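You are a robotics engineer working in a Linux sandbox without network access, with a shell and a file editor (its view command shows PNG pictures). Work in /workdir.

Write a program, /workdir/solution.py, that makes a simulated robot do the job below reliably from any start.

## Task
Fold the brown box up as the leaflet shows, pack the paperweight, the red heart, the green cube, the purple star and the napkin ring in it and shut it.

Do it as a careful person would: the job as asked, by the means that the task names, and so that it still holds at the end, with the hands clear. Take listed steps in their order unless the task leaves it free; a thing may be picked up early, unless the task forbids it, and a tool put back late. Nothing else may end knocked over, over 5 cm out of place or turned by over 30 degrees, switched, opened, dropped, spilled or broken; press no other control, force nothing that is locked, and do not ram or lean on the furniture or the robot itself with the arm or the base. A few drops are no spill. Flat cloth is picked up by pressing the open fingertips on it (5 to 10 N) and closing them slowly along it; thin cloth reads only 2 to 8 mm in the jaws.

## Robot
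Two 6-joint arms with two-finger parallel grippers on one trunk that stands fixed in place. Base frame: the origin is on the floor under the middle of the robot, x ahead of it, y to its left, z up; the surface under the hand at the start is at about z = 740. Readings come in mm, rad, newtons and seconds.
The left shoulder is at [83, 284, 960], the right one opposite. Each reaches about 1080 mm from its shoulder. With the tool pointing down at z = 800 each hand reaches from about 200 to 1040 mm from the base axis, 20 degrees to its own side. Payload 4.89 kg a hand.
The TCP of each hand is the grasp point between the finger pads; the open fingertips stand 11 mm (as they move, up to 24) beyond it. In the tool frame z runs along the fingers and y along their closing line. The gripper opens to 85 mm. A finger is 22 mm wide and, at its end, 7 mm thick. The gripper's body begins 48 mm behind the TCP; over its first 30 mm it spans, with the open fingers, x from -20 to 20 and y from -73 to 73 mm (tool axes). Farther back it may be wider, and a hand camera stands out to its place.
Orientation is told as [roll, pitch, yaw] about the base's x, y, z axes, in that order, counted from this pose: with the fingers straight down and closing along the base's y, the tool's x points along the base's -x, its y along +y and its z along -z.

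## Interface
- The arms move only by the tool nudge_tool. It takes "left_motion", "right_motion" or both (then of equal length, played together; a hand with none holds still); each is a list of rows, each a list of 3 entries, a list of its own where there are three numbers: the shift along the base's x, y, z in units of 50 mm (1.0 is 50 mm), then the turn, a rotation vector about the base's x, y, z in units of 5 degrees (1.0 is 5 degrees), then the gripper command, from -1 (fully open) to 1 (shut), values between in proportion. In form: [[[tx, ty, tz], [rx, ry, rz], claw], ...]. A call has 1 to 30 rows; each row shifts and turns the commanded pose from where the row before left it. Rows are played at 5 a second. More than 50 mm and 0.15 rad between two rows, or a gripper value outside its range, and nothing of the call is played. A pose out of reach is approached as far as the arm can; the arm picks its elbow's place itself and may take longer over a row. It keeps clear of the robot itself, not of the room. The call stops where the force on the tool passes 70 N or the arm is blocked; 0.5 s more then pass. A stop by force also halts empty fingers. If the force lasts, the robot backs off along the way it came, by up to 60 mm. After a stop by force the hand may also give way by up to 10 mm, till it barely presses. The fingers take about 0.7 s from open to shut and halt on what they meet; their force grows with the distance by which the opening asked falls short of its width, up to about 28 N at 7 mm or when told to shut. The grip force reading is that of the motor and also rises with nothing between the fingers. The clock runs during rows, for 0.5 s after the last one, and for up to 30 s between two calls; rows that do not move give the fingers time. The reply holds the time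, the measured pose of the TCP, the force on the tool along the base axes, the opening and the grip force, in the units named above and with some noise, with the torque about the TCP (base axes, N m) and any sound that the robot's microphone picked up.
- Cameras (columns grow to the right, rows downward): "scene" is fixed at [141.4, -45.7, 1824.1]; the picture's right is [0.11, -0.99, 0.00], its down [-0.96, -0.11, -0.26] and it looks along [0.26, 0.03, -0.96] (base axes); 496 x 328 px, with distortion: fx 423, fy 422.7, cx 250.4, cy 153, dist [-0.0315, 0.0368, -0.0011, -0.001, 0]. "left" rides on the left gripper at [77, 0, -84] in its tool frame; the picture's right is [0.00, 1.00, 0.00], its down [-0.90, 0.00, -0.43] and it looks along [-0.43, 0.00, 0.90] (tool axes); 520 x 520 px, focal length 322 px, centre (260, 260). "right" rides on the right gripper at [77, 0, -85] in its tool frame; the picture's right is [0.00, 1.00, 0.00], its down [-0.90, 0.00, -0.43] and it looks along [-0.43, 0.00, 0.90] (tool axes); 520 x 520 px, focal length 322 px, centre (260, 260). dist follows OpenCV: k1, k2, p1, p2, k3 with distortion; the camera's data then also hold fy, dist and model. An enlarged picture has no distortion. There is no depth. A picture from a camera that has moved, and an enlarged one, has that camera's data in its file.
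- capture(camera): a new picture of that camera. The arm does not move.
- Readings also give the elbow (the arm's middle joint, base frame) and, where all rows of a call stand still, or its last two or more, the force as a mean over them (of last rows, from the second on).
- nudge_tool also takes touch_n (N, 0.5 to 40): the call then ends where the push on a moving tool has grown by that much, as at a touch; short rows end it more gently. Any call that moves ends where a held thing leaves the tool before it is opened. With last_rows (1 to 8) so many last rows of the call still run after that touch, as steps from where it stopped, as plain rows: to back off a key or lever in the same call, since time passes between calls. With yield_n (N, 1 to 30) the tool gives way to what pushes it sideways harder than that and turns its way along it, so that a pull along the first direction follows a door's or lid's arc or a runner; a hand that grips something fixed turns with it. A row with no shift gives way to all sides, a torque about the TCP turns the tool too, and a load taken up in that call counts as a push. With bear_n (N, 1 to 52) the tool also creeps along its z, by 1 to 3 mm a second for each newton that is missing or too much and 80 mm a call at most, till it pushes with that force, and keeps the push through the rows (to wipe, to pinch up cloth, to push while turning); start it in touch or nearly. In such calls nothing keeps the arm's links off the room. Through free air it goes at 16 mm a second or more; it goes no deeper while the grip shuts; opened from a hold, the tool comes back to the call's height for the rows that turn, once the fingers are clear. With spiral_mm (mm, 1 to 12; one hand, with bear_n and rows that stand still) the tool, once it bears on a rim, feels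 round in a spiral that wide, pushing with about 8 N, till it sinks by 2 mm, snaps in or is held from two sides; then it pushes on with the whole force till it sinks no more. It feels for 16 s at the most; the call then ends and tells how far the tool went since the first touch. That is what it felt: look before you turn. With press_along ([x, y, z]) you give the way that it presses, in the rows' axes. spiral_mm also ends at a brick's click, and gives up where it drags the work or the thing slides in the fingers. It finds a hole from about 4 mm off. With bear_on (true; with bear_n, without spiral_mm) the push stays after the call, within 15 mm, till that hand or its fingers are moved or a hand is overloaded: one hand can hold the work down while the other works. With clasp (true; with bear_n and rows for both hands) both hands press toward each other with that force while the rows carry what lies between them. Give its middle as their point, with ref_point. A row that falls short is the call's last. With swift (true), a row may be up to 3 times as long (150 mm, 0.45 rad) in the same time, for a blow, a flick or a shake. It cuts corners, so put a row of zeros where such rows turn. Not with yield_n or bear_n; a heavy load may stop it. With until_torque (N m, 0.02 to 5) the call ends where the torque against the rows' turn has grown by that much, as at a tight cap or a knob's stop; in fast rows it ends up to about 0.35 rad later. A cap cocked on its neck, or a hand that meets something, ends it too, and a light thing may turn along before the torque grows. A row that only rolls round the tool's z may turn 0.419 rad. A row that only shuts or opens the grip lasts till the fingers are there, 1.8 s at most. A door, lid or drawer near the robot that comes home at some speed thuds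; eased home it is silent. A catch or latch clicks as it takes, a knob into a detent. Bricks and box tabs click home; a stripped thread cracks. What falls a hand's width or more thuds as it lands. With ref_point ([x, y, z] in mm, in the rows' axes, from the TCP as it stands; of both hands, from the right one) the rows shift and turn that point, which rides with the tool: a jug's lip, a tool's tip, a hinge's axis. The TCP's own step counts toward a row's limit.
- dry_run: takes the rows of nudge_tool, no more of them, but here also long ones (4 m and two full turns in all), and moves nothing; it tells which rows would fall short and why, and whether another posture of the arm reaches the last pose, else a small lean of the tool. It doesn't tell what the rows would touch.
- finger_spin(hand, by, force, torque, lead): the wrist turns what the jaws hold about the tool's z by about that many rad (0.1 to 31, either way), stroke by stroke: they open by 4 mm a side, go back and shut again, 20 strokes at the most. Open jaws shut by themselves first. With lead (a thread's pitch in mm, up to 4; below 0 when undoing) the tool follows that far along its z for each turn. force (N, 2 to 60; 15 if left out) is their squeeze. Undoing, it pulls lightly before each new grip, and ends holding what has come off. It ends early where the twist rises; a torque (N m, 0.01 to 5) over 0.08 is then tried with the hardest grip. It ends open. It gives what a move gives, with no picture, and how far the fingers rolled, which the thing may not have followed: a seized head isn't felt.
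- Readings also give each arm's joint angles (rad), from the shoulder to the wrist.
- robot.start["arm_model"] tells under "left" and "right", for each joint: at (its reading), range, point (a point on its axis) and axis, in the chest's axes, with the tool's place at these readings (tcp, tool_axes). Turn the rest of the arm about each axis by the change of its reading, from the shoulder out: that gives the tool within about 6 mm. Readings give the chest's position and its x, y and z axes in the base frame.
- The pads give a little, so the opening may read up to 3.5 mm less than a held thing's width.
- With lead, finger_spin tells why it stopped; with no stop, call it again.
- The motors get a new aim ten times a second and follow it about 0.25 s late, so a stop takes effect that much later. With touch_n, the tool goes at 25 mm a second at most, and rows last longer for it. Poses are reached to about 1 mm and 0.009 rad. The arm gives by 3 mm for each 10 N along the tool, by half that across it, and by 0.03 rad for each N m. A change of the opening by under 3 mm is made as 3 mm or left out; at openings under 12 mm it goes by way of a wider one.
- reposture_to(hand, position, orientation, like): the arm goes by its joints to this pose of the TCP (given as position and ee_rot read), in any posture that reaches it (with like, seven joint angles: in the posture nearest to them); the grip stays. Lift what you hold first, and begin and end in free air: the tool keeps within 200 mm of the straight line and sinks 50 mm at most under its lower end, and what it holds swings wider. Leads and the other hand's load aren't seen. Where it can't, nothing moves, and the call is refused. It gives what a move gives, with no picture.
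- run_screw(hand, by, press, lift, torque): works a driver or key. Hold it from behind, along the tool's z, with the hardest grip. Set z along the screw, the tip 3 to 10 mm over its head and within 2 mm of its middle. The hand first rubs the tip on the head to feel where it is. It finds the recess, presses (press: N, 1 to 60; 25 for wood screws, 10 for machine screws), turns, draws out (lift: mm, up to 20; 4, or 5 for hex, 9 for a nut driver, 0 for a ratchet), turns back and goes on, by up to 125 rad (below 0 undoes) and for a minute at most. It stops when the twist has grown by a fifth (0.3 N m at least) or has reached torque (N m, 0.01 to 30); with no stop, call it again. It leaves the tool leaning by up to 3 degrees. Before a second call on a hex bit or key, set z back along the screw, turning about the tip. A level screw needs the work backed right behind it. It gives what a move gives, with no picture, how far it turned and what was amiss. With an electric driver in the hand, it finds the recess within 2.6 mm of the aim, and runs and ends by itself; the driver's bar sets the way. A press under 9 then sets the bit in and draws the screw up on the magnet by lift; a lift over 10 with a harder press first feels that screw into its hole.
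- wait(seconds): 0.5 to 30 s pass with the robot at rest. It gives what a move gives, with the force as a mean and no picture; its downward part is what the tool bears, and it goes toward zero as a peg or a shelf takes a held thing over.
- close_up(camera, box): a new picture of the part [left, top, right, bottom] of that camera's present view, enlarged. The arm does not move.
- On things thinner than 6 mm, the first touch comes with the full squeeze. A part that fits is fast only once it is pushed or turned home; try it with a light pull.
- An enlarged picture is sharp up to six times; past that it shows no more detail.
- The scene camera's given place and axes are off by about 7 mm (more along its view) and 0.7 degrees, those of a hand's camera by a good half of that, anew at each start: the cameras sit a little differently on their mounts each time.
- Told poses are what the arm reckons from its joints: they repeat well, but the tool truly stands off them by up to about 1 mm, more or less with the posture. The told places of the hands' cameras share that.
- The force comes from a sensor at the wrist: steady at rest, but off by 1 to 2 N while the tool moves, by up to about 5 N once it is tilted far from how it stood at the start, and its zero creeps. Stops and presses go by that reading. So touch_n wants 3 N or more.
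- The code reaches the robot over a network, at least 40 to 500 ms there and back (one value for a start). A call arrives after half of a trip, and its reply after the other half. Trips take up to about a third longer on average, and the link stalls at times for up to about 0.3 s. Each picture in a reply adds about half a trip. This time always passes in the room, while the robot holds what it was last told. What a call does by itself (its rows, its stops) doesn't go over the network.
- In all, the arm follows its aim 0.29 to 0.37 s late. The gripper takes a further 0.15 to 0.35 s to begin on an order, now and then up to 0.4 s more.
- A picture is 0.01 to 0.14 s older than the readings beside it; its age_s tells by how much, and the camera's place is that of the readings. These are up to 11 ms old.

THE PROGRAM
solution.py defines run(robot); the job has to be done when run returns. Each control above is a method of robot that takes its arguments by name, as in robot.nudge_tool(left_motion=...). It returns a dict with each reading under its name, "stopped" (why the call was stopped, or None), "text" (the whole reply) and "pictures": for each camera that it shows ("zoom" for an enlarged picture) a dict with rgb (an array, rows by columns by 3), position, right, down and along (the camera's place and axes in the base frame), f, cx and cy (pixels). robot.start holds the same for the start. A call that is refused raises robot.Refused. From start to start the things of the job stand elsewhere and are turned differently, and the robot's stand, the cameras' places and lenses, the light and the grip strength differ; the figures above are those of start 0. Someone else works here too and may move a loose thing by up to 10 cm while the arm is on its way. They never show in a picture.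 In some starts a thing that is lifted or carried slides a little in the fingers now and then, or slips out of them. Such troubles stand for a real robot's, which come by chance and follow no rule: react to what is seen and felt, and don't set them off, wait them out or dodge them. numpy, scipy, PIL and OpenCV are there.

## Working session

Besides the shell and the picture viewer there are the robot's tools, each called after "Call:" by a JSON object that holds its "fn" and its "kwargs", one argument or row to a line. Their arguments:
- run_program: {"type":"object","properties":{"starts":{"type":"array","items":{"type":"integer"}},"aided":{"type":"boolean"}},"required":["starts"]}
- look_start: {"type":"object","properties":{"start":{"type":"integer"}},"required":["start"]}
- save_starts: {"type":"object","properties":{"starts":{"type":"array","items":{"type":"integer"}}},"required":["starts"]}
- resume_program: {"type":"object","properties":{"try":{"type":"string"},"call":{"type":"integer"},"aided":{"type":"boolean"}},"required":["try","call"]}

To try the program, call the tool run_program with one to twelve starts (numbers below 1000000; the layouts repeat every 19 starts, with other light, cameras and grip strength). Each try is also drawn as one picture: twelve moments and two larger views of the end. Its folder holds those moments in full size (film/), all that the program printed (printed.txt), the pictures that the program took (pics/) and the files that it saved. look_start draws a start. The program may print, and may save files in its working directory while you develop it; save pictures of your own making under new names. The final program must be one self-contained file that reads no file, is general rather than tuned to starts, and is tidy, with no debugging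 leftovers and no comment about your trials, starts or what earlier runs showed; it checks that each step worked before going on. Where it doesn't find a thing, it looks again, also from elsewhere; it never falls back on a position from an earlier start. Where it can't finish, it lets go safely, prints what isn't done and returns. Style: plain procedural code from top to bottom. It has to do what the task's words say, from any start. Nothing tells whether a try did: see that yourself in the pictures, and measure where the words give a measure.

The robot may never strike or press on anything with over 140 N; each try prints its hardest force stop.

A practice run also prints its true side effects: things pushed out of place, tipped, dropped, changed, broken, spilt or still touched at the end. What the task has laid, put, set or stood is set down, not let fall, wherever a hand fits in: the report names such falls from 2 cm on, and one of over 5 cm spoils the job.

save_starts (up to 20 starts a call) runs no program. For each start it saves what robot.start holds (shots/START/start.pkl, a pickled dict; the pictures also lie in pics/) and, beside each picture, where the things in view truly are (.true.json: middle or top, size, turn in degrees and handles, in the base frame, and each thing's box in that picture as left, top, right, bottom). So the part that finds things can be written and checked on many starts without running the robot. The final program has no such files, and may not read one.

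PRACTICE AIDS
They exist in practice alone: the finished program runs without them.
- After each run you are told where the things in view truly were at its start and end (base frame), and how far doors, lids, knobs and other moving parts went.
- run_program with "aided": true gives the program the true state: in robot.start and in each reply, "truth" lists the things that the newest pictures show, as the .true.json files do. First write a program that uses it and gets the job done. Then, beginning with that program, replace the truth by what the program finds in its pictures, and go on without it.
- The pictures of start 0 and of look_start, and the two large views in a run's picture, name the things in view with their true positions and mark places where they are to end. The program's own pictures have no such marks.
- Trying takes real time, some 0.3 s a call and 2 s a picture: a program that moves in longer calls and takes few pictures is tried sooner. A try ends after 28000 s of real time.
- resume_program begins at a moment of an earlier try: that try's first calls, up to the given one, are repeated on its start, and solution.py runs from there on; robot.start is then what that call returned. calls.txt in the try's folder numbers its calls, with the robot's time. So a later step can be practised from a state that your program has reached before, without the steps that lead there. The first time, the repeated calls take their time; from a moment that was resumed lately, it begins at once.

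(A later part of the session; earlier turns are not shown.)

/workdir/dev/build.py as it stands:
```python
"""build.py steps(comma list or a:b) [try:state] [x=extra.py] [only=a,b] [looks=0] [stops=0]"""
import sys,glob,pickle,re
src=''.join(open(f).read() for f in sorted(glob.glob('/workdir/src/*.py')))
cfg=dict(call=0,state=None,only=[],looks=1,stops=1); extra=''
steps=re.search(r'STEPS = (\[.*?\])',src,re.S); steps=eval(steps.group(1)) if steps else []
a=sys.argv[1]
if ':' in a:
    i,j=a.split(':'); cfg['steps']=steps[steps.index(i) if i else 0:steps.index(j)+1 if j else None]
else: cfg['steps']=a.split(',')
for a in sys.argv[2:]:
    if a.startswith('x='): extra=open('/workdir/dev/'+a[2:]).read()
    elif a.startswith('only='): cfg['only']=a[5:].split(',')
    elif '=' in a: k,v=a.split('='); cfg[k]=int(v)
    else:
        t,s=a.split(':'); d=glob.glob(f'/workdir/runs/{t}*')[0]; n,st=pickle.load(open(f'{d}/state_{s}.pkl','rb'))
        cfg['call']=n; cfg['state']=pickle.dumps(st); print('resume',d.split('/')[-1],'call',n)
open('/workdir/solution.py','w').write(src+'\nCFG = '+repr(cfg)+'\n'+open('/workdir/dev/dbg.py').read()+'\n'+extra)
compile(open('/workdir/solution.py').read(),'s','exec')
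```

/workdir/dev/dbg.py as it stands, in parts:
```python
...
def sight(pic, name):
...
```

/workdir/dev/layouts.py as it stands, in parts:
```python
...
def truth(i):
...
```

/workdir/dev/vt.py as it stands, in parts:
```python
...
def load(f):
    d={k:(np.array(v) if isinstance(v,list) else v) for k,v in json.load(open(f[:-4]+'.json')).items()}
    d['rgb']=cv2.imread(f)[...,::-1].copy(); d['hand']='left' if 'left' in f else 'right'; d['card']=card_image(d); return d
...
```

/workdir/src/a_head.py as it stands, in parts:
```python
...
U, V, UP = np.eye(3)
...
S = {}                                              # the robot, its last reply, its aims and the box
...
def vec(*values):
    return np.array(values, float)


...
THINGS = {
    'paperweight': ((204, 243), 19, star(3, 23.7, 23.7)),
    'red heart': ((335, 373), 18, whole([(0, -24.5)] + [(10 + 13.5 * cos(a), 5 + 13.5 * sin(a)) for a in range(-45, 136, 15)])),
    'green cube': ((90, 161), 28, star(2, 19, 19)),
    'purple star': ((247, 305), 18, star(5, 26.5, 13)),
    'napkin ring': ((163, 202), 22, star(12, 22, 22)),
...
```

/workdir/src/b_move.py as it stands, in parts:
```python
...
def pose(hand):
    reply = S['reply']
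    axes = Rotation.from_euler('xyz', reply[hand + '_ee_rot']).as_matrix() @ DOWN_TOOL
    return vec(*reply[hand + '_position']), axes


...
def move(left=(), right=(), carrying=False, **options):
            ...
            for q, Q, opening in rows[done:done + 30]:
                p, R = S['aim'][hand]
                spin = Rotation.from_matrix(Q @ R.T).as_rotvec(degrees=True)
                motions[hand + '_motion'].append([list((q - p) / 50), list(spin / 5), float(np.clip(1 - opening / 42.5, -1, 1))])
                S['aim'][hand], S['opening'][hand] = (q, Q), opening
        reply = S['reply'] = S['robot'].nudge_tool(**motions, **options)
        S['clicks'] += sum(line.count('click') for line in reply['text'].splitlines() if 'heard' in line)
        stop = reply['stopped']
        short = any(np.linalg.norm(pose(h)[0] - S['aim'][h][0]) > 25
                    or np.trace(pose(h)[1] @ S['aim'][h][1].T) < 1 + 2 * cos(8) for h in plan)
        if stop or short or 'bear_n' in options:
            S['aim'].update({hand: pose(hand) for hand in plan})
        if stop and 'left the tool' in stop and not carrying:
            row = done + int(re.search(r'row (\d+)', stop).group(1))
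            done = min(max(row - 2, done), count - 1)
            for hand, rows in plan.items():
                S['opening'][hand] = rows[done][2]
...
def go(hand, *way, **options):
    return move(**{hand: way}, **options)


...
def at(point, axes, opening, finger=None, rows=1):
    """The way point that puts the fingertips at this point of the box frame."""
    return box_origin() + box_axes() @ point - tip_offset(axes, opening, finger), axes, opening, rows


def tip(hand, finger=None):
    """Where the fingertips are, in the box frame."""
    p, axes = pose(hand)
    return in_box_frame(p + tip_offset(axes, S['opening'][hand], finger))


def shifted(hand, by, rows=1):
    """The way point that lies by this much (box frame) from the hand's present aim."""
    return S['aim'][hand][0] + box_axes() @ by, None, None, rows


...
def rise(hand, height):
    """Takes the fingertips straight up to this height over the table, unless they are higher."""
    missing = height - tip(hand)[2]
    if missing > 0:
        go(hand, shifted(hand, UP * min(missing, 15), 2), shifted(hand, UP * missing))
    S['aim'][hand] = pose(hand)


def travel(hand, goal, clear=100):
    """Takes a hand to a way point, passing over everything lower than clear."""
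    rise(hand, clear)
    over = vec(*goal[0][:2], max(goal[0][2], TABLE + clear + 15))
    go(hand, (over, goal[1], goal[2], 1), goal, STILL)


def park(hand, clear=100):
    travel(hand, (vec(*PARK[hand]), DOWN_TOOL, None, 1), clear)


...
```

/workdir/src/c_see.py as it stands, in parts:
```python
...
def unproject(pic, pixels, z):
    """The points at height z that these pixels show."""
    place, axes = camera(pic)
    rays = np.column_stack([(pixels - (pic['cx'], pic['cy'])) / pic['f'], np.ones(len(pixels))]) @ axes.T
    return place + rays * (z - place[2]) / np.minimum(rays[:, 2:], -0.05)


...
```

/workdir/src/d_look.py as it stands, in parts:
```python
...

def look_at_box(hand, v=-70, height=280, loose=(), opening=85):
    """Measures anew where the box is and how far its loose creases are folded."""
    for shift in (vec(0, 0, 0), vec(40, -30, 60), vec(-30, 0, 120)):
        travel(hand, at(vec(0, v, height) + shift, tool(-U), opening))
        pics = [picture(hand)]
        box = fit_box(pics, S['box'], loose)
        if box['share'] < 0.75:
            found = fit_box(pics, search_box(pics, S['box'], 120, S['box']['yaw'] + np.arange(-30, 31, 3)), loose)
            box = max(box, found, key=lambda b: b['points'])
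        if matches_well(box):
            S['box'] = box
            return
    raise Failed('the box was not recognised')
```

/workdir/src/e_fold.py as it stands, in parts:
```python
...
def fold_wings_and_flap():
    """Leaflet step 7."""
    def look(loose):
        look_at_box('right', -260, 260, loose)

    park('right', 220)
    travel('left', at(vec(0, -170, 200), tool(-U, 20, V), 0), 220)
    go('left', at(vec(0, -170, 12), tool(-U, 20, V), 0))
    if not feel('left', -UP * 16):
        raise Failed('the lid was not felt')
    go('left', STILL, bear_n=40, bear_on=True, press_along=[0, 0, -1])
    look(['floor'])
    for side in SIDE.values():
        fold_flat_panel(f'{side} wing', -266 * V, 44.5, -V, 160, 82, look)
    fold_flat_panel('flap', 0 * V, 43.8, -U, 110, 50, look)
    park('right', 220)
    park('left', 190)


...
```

```bash
cd /workdir; python3 - <<'E'
p='src/b_move.py'; s=open(p).read()
s=s.replace("S['aim'][h][0]) > 25","S['aim'][h][0]) > 36")
old=s[s.index("    missing = height - tip(hand)[2]"):s.index("def travel")]
s=s.replace(old,'''    for _ in range(2):                              # a hand that pressed ends short the first time
        missing = height - tip(hand)[2]
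        if missing > 4:
            go(hand, shifted(hand, UP * min(missing, 15), 2), shifted(hand, UP * missing))
        S['aim'][hand] = pose(hand)


''')
open(p,'w').write(s)
p='src/d_look.py'; s=open(p).read()
s=s.replace("loose=(), opening=85):","loose=(), opening=85, u=0):").replace("at(vec(0, v, height) + shift","at(vec(u, v, height) + shift")
open(p,'w').write(s)
p='src/e_fold.py'; s=open(p).read()
s=s.replace("look_at_box('right', -260, 260, loose)","look_at_box('right', -260, 260, loose, u=50)")
s=s.replace("    park('right', 220)\n    park('left', 190)","    park('left', 220)")
open(p,'w').write(s)
E
python3 dev/build.py : looks=0 stops=0 only=zzz
```

```text
(no output)
```

Call:
{"fn": "run_program", "kwargs": {
  "starts": [20,21,22,24,27,30],
  "aided": true
}}

```text
start 20: the program ran to its end; ended at 843 s after 347 calls; force stops 0; side effects: none; picture: runs/047_start20/film.png
truly, at the start (base frame, mm): brown box middle [503.0, -207.0, 741.0], turned 161.0 degrees; paperweight middle [374.0, 239.0, 757.0], turned -144.0 degrees; brown box inside top [503.0, -209.0, 743.0], turned 161.0 degrees; red heart middle [461.0, 249.0, 757.0], turned -133.0 degrees; green cube middle [426.0, 168.0, 762.0], turned -122.0 degrees; purple star middle [516.0, 177.0, 757.0], turned -111.0 degrees; napkin ring middle [478.0, 97.0, 759.0], turned -100.0 degrees; brown box left front ear middle [648.0, -133.0, 741.0], turned to -0.0 degrees (shut 90.0, open 0.0); brown box front wall middle [542.0, -96.0, 741.0], turned to -0.0 degrees (shut 90.0, open 0.0); brown box wall top middle [551.0, -67.0, 741.0], turned to -0.0 degrees (shut 90.0, open 0.0); brown box inner wall middle [561.0, -39.0, 741.0], turned to -0.0 degrees (shut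 90.0, open 0.0); brown box left side middle [610.0, -244.0, 741.0], turned to 0.0 degrees (shut 90.0, open 0.0); box leaflet middle [857.0, -127.0, 873.0], turned -108.0 degrees; brown box right front ear middle [435.0, -60.0, 741.0], turned to -0.0 degrees (shut 90.0, open 0.0); teal t-shirt middle [707.0, 469.0, 786.0], its own corners (two of the hem, then the upper outer ends) [[712.0, 496.0, 786.0], [614.0, 458.0, 741.0], [690.0, 495.0, 741.0], [780.0, 349.0, 741.0]], the middle of its top edge [695.0, 440.0, 747.0], 12% lying open; small carrying board middle [457.0, 191.0, 744.0], turned -144.0 degrees
truly, at the end (base frame, mm): brown box middle [451.0, -254.0, 741.0], turned -178.0 degrees; small carrying board middle [457.0, 191.0, 744.0], turned -144.0 degrees; brown box back wall middle [454.0, -347.0, 768.0], turned to 88.0 degrees (shut 90.0, open 0.0); brown box right back ear middle [396.0, -343.0, 768.0], turned to 92.2 degrees (shut 90.0, open 0.0)
truly, parts that move: brown box left front ear turns from 90 (shut) to 0 (open) degrees: -0 at the start, -27.9 to 157.7 on the way, 89.6 at the end; brown box front wall turns from 90 (shut) to 0 (open) degrees: -0 at the start, -0 to 91.9 on the way, 89.5 at the end; brown box wall top turns from 90 (shut) to 0 (open) degrees: -0 at the start, -0 to 87.3 on the way, 81.9 at the end; brown box inner wall turns from 90 (shut) to 0 (open) degrees: -0 at the start, -0 to 123.8 on the way, 97.2 at the end; brown box left side turns from 90 (shut) to 0 (open) degrees: 0 at the start, 0 to 146.8 on the way, 89.5 at the end; brown box right front ear turns from 90 (shut) to 0 (open) degrees: -0 at the start, -15.8 to 159.9 on the way, 89.6 at the end; brown box lid flap turns from 90 (shut) to 0 (open) degrees: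 0 at the start, 0 to 106.3 on the way, 86.2 at the end; brown box left lid wing turns from 90 (shut) to 0 (open) degrees: 0 at the start, 0 to 156.4 on the way, 91.3 at the end
== survey #0
== fold_sides #17 x=502 y=-206 yaw=-19
== fold_ears #74 x=444 y=-261 yaw=1 far side=85 near side=83
== raise_front_wall #106
== roll_inner_wall #122 front=48
== lock_inner_wall #135
== fold_back_wall #154
== fold_wings_and_f #166 floor=35
== set_tray_down #221 far wing=91 near wing=90 flap=61
== pack_things #232 back=31
== shut_lid #324
  lid fits ['88/92/90:305,0.77'] front 0.94 true 451 -254 2 t0 
== end #347 t=843

start 21: the program ran to its end; ended at 816 s after 354 calls; force stops 0; side effects: none; picture: runs/047_start21/film.png
truly, at the start (base frame, mm): brown box middle [413.0, -248.0, 741.0], turned -169.0 degrees; paperweight middle [491.0, 208.0, 757.0], turned 128.0 degrees; brown box inside top [414.0, -250.0, 743.0], turned -169.0 degrees; red heart middle [503.0, 121.0, 757.0], turned 139.0 degrees; green cube middle [421.0, 154.0, 762.0], turned 150.0 degrees; purple star middle [432.0, 64.0, 757.0], turned 161.0 degrees; napkin ring middle [351.0, 100.0, 759.0], turned 172.0 degrees; brown box left back ear middle [546.0, -343.0, 741.0], turned to 0.0 degrees (shut 90.0, open 0.0); brown box left side middle [525.0, -227.0, 741.0], turned to -0.0 degrees (shut 90.0, open 0.0); box leaflet middle [806.0, -243.0, 873.0], turned -100.0 degrees; teal t-shirt middle [707.0, 468.0, 786.0], its own corners (two of the hem, then the upper outer ends) [[712.0, 496.0, 786.0], [614.0, 458.0, 741.0], [690.0, 494.0, 741.0], [780.0, 349.0, 741.0]], the middle of its top edge [695.0, 439.0, 747.0], 12% lying open; brown box back wall middle [435.0, -364.0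, 741.0], turned to -0.0 degrees (shut 90.0, open 0.0); brown box left lid wing middle [558.0, -460.0, 741.0], turned to 0.0 degrees (shut 90.0, open 0.0); brown box lid middle [456.0, -475.0, 741.0], turned to 0.0 degrees (shut 90.0, open 0.0); brown box left front ear middle [503.0, -112.0, 741.0], turned to -0.0 degrees (shut 90.0, open 0.0); small carrying board middle [444.0, 124.0, 744.0], turned 128.0 degrees
truly, at the end (base frame, mm): brown box middle [451.0, -257.0, 741.0], turned -179.0 degrees; small carrying board middle [444.0, 124.0, 744.0], turned 128.0 degrees; brown box back wall middle [453.0, -350.0, 768.0], turned to 87.9 degrees (shut 90.0, open 0.0); brown box right back ear middle [395.0, -346.0, 768.0], turned to 91.1 degrees (shut 90.0, open 0.0)
truly, parts that move: brown box left back ear turns from 90 (shut) to 0 (open) degrees: 0 at the start, -24 to 158.3 on the way, 91.1 at the end; brown box left side turns from 90 (shut) to 0 (open) degrees: -0 at the start, -0 to 145 on the way, 89.5 at the end; brown box back wall turns from 90 (shut) to 0 (open) degrees: -0 at the start, -0.2 to 90.5 on the way, 87.9 at the end; brown box left lid wing turns from 90 (shut) to 0 (open) degrees: 0 at the start, 0 to 154.7 on the way, 90.3 at the end; brown box lid turns from 90 (shut) to 0 (open) degrees: 0 at the start, -1.3 to 93.2 on the way, 93.2 at the end; brown box left front ear turns from 90 (shut) to 0 (open) degrees: -0 at the start, -24 to 159.9 on the way, 89.6 at the end; brown box lid flap turns from 90 (shut) to 0 (open) degrees: 0 at the start, 0 to 105.2 on the way, 86.6 at the end; brown box right lid wing turns from 90 (shut) to 0 (open) degrees: 0 at the start, 0 to 154.4 on the way, 90.2 at the end
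== survey #0
== fold_sides #17 x=414 y=-249 yaw=11
== fold_ears #73 x=450 y=-261 yaw=2 far side=84 near side=84
== raise_front_wall #105
== roll_inner_wall #121 front=49
== lock_inner_wall #135
== fold_back_wall #159
== fold_wings_and_f #171 floor=35
== set_tray_down #228 far wing=90 near wing=91 flap=59
== pack_things #239 back=32
== shut_lid #331
  lid fits ['88/92/90:319,0.81'] front 1.02 true 451 -257 1 t0 
== end #354 t=816

start 22: the program ran to its end; ended at 822 s after 352 calls; force stops 0; side effects: none; picture: runs/047_start22/film.png
truly, at the start (base frame, mm): brown box middle [436.0, -164.0, 741.0], turned -172.0 degrees; paperweight middle [517.0, 177.0, 757.0], turned 46.0 degrees; brown box inside top [436.0, -166.0, 743.0], turned -172.0 degrees; red heart middle [433.0, 152.0, 757.0], turned 57.0 degrees; green cube middle [453.0, 238.0, 762.0], turned 68.0 degrees; purple star middle [366.0, 214.0, 757.0], turned 79.0 degrees; napkin ring middle [389.0, 299.0, 759.0], turned 90.0 degrees; brown box left side middle [548.0, -149.0, 741.0], turned to 0.0 degrees (shut 90.0, open 0.0); brown box left front ear middle [532.0, -32.0, 741.0], turned to -0.0 degrees (shut 90.0, open 0.0); box leaflet middle [791.0, -82.0, 873.0], turned -93.0 degrees; teal t-shirt middle [707.0, 518.0, 786.0], its own corners (two of the hem, then the upper outer ends) [[712.0, 546.0, 786.0], [614.0, 508.0, 741.0], [690.0, 544.0, 741.0], [780.0, 399.0, 741.0]], the middle of its top edge [695.0, 489.0, 747.0], 12% lying open; brown box front wall middle [420.0, -47.0, 741.0], turned to -0.0 degrees (shut 90.0, open 0.0); brown box wall top middle [415.0, -18.0, 741.0], turned to -0.0 degrees (shut 90.0, open 0.0); brown box left back ear middle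 [564.0, -265.0, 741.0], turned to 0.0 degrees (shut 90.0, open 0.0); brown box inner wall middle [411.0, 12.0, 741.0], turned to -0.0 degrees (shut 90.0, open 0.0); brown box back wall middle [452.0, -281.0, 741.0], turned to -0.0 degrees (shut 90.0, open 0.0)
truly, at the end (base frame, mm): brown box middle [455.0, -260.0, 741.0], turned -177.0 degrees; small carrying board middle [427.0, 210.0, 744.0], turned 46.0 degrees; brown box right back ear middle [403.0, -351.0, 768.0], turned to 90.7 degrees (shut 90.0, open 0.0); brown box back wall middle [460.0, -353.0, 768.0], turned to 88.0 degrees (shut 90.0, open 0.0)
truly, parts that move: brown box left side turns from 90 (shut) to 0 (open) degrees: 0 at the start, 0 to 145.8 on the way, 89.5 at the end; brown box left front ear turns from 90 (shut) to 0 (open) degrees: -0 at the start, -26.4 to 157.2 on the way, 89.6 at the end; brown box front wall turns from 90 (shut) to 0 (open) degrees: -0 at the start, -0.1 to 92.9 on the way, 89.5 at the end; brown box wall top turns from 90 (shut) to 0 (open) degrees: -0 at the start, -0 to 89.6 on the way, 84 at the end; brown box left back ear turns from 90 (shut) to 0 (open) degrees: 0 at the start, -26.4 to 157.9 on the way, 90.2 at the end; brown box inner wall turns from 90 (shut) to 0 (open) degrees: -0 at the start, -0 to 122.5 on the way, 95.2 at the end; brown box back wall turns from 90 (shut) to 0 (open) degrees: -0 at the start, -0.2 to 90.6 on the way, 88 at the end; brown box lid flap turns from 90 (shut) to 0 (open) degrees: 0 at the start, 0 to 106.3 on the way, 86.5 at the end
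== survey #0
== fold_sides #17 x=436 y=-164 yaw=8
== fold_ears #74 x=451 y=-261 yaw=3 far side=85 near side=83
== raise_front_wall #106
== roll_inner_wall #122 front=50
== lock_inner_wall #135
== fold_back_wall #159
== fold_wings_and_f #171 floor=35
== set_tray_down #226 far wing=90 near wing=90 flap=61
== pack_things #237 back=32
== shut_lid #329
  lid fits ['88/92/90:266,0.71'] front 1.00 true 455 -260 3 t0 
== end #352 t=822

start 24: the program ran to its end; ended at 815 s after 350 calls; force stops 0; side effects: none; picture: runs/047_start24/film.png
truly, at the start (base frame, mm): brown box middle [496.0, -262.0, 741.0], turned 155.0 degrees; paperweight middle [507.0, 262.0, 757.0], turned 178.0 degrees; brown box inside top [495.0, -263.0, 743.0], turned 155.0 degrees; red heart middle [581.0, 216.0, 757.0], turned -171.0 degrees; green cube middle [504.0, 174.0, 762.0], turned -160.0 degrees; purple star middle [579.0, 125.0, 757.0], turned -149.0 degrees; napkin ring middle [501.0, 86.0, 759.0], turned -138.0 degrees; box leaflet middle [793.0, -172.0, 873.0], turned -84.0 degrees; brown box left front ear middle [648.0, -204.0, 741.0], turned to -0.0 degrees (shut 90.0, open 0.0); brown box front wall middle [546.0, -155.0, 741.0], turned to -0.0 degrees (shut 90.0, open 0.0); brown box wall top middle [559.0, -128.0, 741.0], turned to -0.0 degrees (shut 90.0, open 0.0); brown box left side middle [598.0, -310.0, 741.0], turned to 0.0 degrees (shut 90.0, open 0.0); brown box inner wall middle [572.0, -101.0, 741.0], turned to -0.0 degrees (shut 90.0, open 0.0); small carrying board middle [542.0, 173.0, 744.0], turned 178.0 degrees; brown box right front ear middle [444.0, -107.0, 741.0], turned to -0.0 degrees (shut 90.0, open 0.0); brown box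 left back ear middle [548.0, -416.0, 741.0], turned to 0.0 degrees (shut 90.0, open 0.0)
truly, at the end (base frame, mm): brown box middle [451.0, -257.0, 741.0], turned -178.0 degrees; small carrying board middle [542.0, 173.0, 744.0], turned 178.0 degrees; brown box back wall middle [454.0, -350.0, 768.0], turned to 88.0 degrees (shut 90.0, open 0.0)
truly, parts that move: brown box left front ear turns from 90 (shut) to 0 (open) degrees: -0 at the start, -27.9 to 158 on the way, 89.6 at the end; brown box front wall turns from 90 (shut) to 0 (open) degrees: -0 at the start, -0.1 to 93.3 on the way, 89.6 at the end; brown box wall top turns from 90 (shut) to 0 (open) degrees: -0 at the start, -0 to 84.7 on the way, 79.7 at the end; brown box left side turns from 90 (shut) to 0 (open) degrees: 0 at the start, 0 to 146.6 on the way, 89.5 at the end; brown box inner wall turns from 90 (shut) to 0 (open) degrees: -0 at the start, -0 to 122.7 on the way, 99.4 at the end; brown box right front ear turns from 90 (shut) to 0 (open) degrees: -0 at the start, -12.5 to 160.3 on the way, 89.6 at the end; brown box left back ear turns from 90 (shut) to 0 (open) degrees: 0 at the start, -27.9 to 156 on the way, 89.9 at the end; brown box lid flap turns from 90 (shut) to 0 (open) degrees: 0 at the start, 0 to 104.9 on the way, 86.5 at the end
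== survey #0
== fold_sides #17 x=495 y=-262 yaw=-25
== fold_ears #78 x=444 y=-261 yaw=1 far side=85 near side=82
== raise_front_wall #110
== roll_inner_wall #126 front=49
== lock_inner_wall #141
== fold_back_wall #160
== fold_wings_and_f #172 floor=35
== set_tray_down #228 far wing=90 near wing=89 flap=61
== pack_things #239 back=31
== shut_lid #327
  lid fits ['88/92/90:277,0.75'] front 1.00 true 451 -257 2 t0 
== end #350 t=815

start 27: the program ran to its end; ended at 893 s after 357 calls; force stops 0; side effects: none; picture: runs/047_start27/film.png
truly, at the start (base frame, mm): brown box middle [455.0, -165.0, 741.0], turned 165.0 degrees; paperweight middle [494.0, 197.0, 757.0], turned 89.0 degrees; brown box inside top [454.0, -166.0, 743.0], turned 165.0 degrees; red heart middle [451.0, 121.0, 757.0], turned 100.0 degrees; green cube middle [406.0, 197.0, 762.0], turned 111.0 degrees; purple star middle [360.0, 120.0, 757.0], turned 122.0 degrees; napkin ring middle [318.0, 198.0, 759.0], turned 133.0 degrees; teal t-shirt middle [657.0, 468.0, 786.0], its own corners (two of the hem, then the upper outer ends) [[662.0, 496.0, 786.0], [564.0, 458.0, 741.0], [640.0, 495.0, 741.0], [730.0, 349.0, 741.0]], the middle of its top edge [645.0, 440.0, 747.0], 12% lying open; box leaflet middle [817.0, -134.0, 873.0], turned -83.0 degrees; brown box left side middle [564.0, -193.0, 741.0], turned to 0.0 degrees (shut 90.0, open 0.0); brown box left front ear middle [594.0, -80.0, 741.0], turned to -0.0 degrees (shut 90.0, open 0.0); brown box left back ear middle [534.0, -307.0, 741.0], turned to 0.0 degrees (shut 90.0, open 0.0); brown box front wall middle [485.0, -50.0, 741.0], turned to -0.0 degrees (shut 90.0, open 0.0); brown box wall top middle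 [492.0, -21.0, 741.0], turned to -0.0 degrees (shut 90.0, open 0.0); brown box inner wall middle [500.0, 7.0, 741.0], turned to -0.0 degrees (shut 90.0, open 0.0); brown box back wall middle [425.0, -279.0, 741.0], turned to -0.0 degrees (shut 90.0, open 0.0)
truly, at the end (base frame, mm): brown box middle [452.0, -262.0, 741.0], turned -179.0 degrees; small carrying board middle [406.0, 159.0, 744.0], turned 89.0 degrees; brown box back wall middle [453.0, -354.0, 768.0], turned to 87.7 degrees (shut 90.0, open 0.0)
truly, parts that move: brown box left side turns from 90 (shut) to 0 (open) degrees: 0 at the start, 0 to 146.5 on the way, 89.5 at the end; brown box left front ear turns from 90 (shut) to 0 (open) degrees: -0 at the start, -27.9 to 159.6 on the way, 89.6 at the end; brown box left back ear turns from 90 (shut) to 0 (open) degrees: 0 at the start, -27.9 to 158.1 on the way, 89.6 at the end; brown box front wall turns from 90 (shut) to 0 (open) degrees: -0 at the start, -0.1 to 92.9 on the way, 89.5 at the end; brown box wall top turns from 90 (shut) to 0 (open) degrees: -0 at the start, -0 to 89.8 on the way, 83.9 at the end; brown box inner wall turns from 90 (shut) to 0 (open) degrees: -0 at the start, -0 to 121.7 on the way, 95.2 at the end; brown box back wall turns from 90 (shut) to 0 (open) degrees: -0 at the start, -0.4 to 90.5 on the way, 87.7 at the end; brown box lid flap turns from 90 (shut) to 0 (open) degrees: 0 at the start, 0 to 104.7 on the way, 86.4 at the end
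== survey #0
== fold_sides #17 x=453 y=-165 yaw=-15
== fold_ears #75 x=444 y=-260 yaw=0 far side=85 near side=83
== raise_front_wall #107
== roll_inner_wall #123 front=49
== lock_inner_wall #137
== fold_back_wall #161
== fold_wings_and_f #173 floor=35
== set_tray_down #229 far wing=90 near wing=89 flap=60
== pack_things #240 back=31
== shut_lid #334
  lid fits ['88/92/90:278,0.68'] front 0.68 true 452 -262 1 t0 
== end #357 t=893

start 30: the program ran to its end; ended at 967 s after 359 calls; force stops 0; side effects: none; picture: runs/047_start30/film.png
truly, at the start (base frame, mm): brown box middle [440.0, -99.0, 741.0], turned -148.0 degrees; paperweight middle [492.0, 177.0, 757.0], turned -79.0 degrees; brown box inside top [441.0, -100.0, 743.0], turned -148.0 degrees; red heart middle [521.0, 260.0, 757.0], turned -68.0 degrees; green cube middle [579.0, 193.0, 762.0], turned -57.0 degrees; purple star middle [610.0, 278.0, 757.0], turned -46.0 degrees; napkin ring middle [666.0, 209.0, 759.0], turned -35.0 degrees; brown box left back ear middle [599.0, -138.0, 741.0], turned to 0.0 degrees (shut 90.0, open 0.0); brown box back wall middle [504.0, -199.0, 741.0], turned to -0.0 degrees (shut 90.0, open 0.0); brown box left side middle [536.0, -38.0, 741.0], turned to 0.0 degrees (shut 90.0, open 0.0); brown box left lid wing middle [653.0, -242.0, 741.0], turned to 0.0 degrees (shut 90.0, open 0.0); brown box lid middle [564.0, -294.0, 741.0], turned to 0.0 degrees (shut 90.0, open 0.0); teal t-shirt middle [707.0, 568.0, 786.0], its own corners (two of the hem, then the upper outer ends) [[712.0, 596.0, 786.0], [614.0, 558.0, 741.0], [690.0, 594.0, 741.0], [780.0, 449.0, 741.0]], the middle of its top edge [695.0, 539.0, 747.0], 12% lying open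; brown box right back ear middle [408.0, -258.0, 741.0], turned to 0.0 degrees (shut 90.0, open 0.0); brown box right side middle [345.0, -159.0, 741.0], turned to -0.0 degrees (shut 90.0, open 0.0); brown box left front ear middle [473.0, 61.0, 741.0], turned to -0.0 degrees (shut 90.0, open 0.0)
truly, at the end (base frame, mm): brown box middle [449.0, -256.0, 741.0], turned 179.0 degrees; small carrying board middle [572.0, 231.0, 744.0], turned -79.0 degrees; brown box back wall middle [448.0, -349.0, 768.0], turned to 87.7 degrees (shut 90.0, open 0.0); brown box right back ear middle [391.0, -343.0, 768.0], turned to 89.7 degrees (shut 90.0, open 0.0)
truly, parts that move: brown box left back ear turns from 90 (shut) to 0 (open) degrees: 0 at the start, -23.2 to 159 on the way, 89.7 at the end; brown box back wall turns from 90 (shut) to 0 (open) degrees: -0 at the start, -0.1 to 90.5 on the way, 87.7 at the end; brown box left side turns from 90 (shut) to 0 (open) degrees: 0 at the start, 0 to 144.7 on the way, 89.5 at the end; brown box left lid wing turns from 90 (shut) to 0 (open) degrees: 0 at the start, 0 to 154.4 on the way, 90.3 at the end; brown box lid turns from 90 (shut) to 0 (open) degrees: 0 at the start, -1.3 to 93.5 on the way, 93.5 at the end; brown box right back ear turns from 90 (shut) to 0 (open) degrees: 0 at the start, -27.9 to 158.5 on the way, 89.7 at the end; brown box right side turns from 90 (shut) to 0 (open) degrees: -0 at the start, -0 to 146.6 on the way, 89.5 at the end; brown box left front ear turns from 90 (shut) to 0 (open) degrees: -0 at the start, -23.2 to 161.5 on the way, 89.6 at the end
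== survey #0
== fold_sides #17 x=441 y=-98 yaw=32
== fold_ears #77 x=447 y=-261 yaw=-0 far side=85 near side=85
== raise_front_wall #109
== roll_inner_wall #125 front=49
== lock_inner_wall #140
== fold_back_wall #164
== fold_wings_and_f #176 floor=35
== set_tray_down #232 far wing=90 near wing=91 flap=60
== pack_things #243 back=33
== shut_lid #336
  lid fits ['88/89/90:233,0.72'] front 0.98 true 449 -256 -1 t0 
== end #359 t=967
```

```bash
cd /workdir
cp -r src /tmp/src_047; ls runs/047_start20 | grep -v -e look_ -e sight_ -e state_; ls runs/047_start20/pics | head -8
cat > /tmp/t4.py <<'E'
exec(open('/workdir/dev/vt.py').read())
from layouts import truth
for d in sorted(glob.glob('/workdir/runs/04[567]*')):
    try: S.update(pickle.load(open(d+'/state_shut_lid.pkl','rb'))[1])
    except: continue
    T=truth(int(d.split('start')[1])%19); best={}
    for f in sorted(glob.glob(d+'/pics/*_left.png'))[-26:]:
        j=json.load(open(f[:-4]+'.json'))
        if j['position'][2]>900 or j['position'][1]<-60: continue
        p=load(f); c=unproject(p,np.array([[260,300.]]),760)[0]
        rs={n:sight(p,n) for n in THINGS}; rs={n:r for n,r in rs.items() if r}
        if not rs: continue
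        n=min(rs,key=lambda n:np.linalg.norm(rs[n]['middle'][:2]-c[:2])); best[n]=np.linalg.norm(rs[n]['middle'][:2]-T[n]['centre'][:2])
    print(d[-11:],{n[-4:]:int(v) for n,v in best.items()})
E
python3 /tmp/t4.py
```

```text
calls.txt
film
film.png
pics
printed.txt
solution.py
000_left.json
000_left.png
000_right.json
000_right.png
000_scene.json
000_scene.png
002_left.json
002_left.png
/045_start4 {'ight': 0, 'eart': 4, 'cube': 0, 'star': 1, 'ring': 1}
/045_start7 {'ight': 0, 'eart': 4, 'cube': 1, 'star': 4, 'ring': 0}
046_start15 {'ight': 1, 'eart': 27, 'cube': 0, 'star': 4, 'ring': 1}
/046_start9 {'ight': 0, 'eart': 4, 'cube': 0, 'star': 2, 'ring': 2}
047_start20 {'ight': 1, 'eart': 4, 'cube': 1, 'star': 1, 'ring': 1}
047_start21 {'ight': 2, 'eart': 4, 'cube': 0, 'star': 1, 'ring': 1}
047_start22 {'ight': 1, 'eart': 3, 'cube': 0, 'star': 4, 'ring': 1}
047_start24 {'ight': 2, 'eart': 5, 'cube': 2, 'star': 2, 'ring': 2}
047_start27 {'ight': 1, 'eart': 4, 'cube': 0, 'star': 2, 'ring': 1}
047_start30 {'ight': 2, 'eart': 6, 'cube': 0, 'ring': 2, 'star': 79}
```

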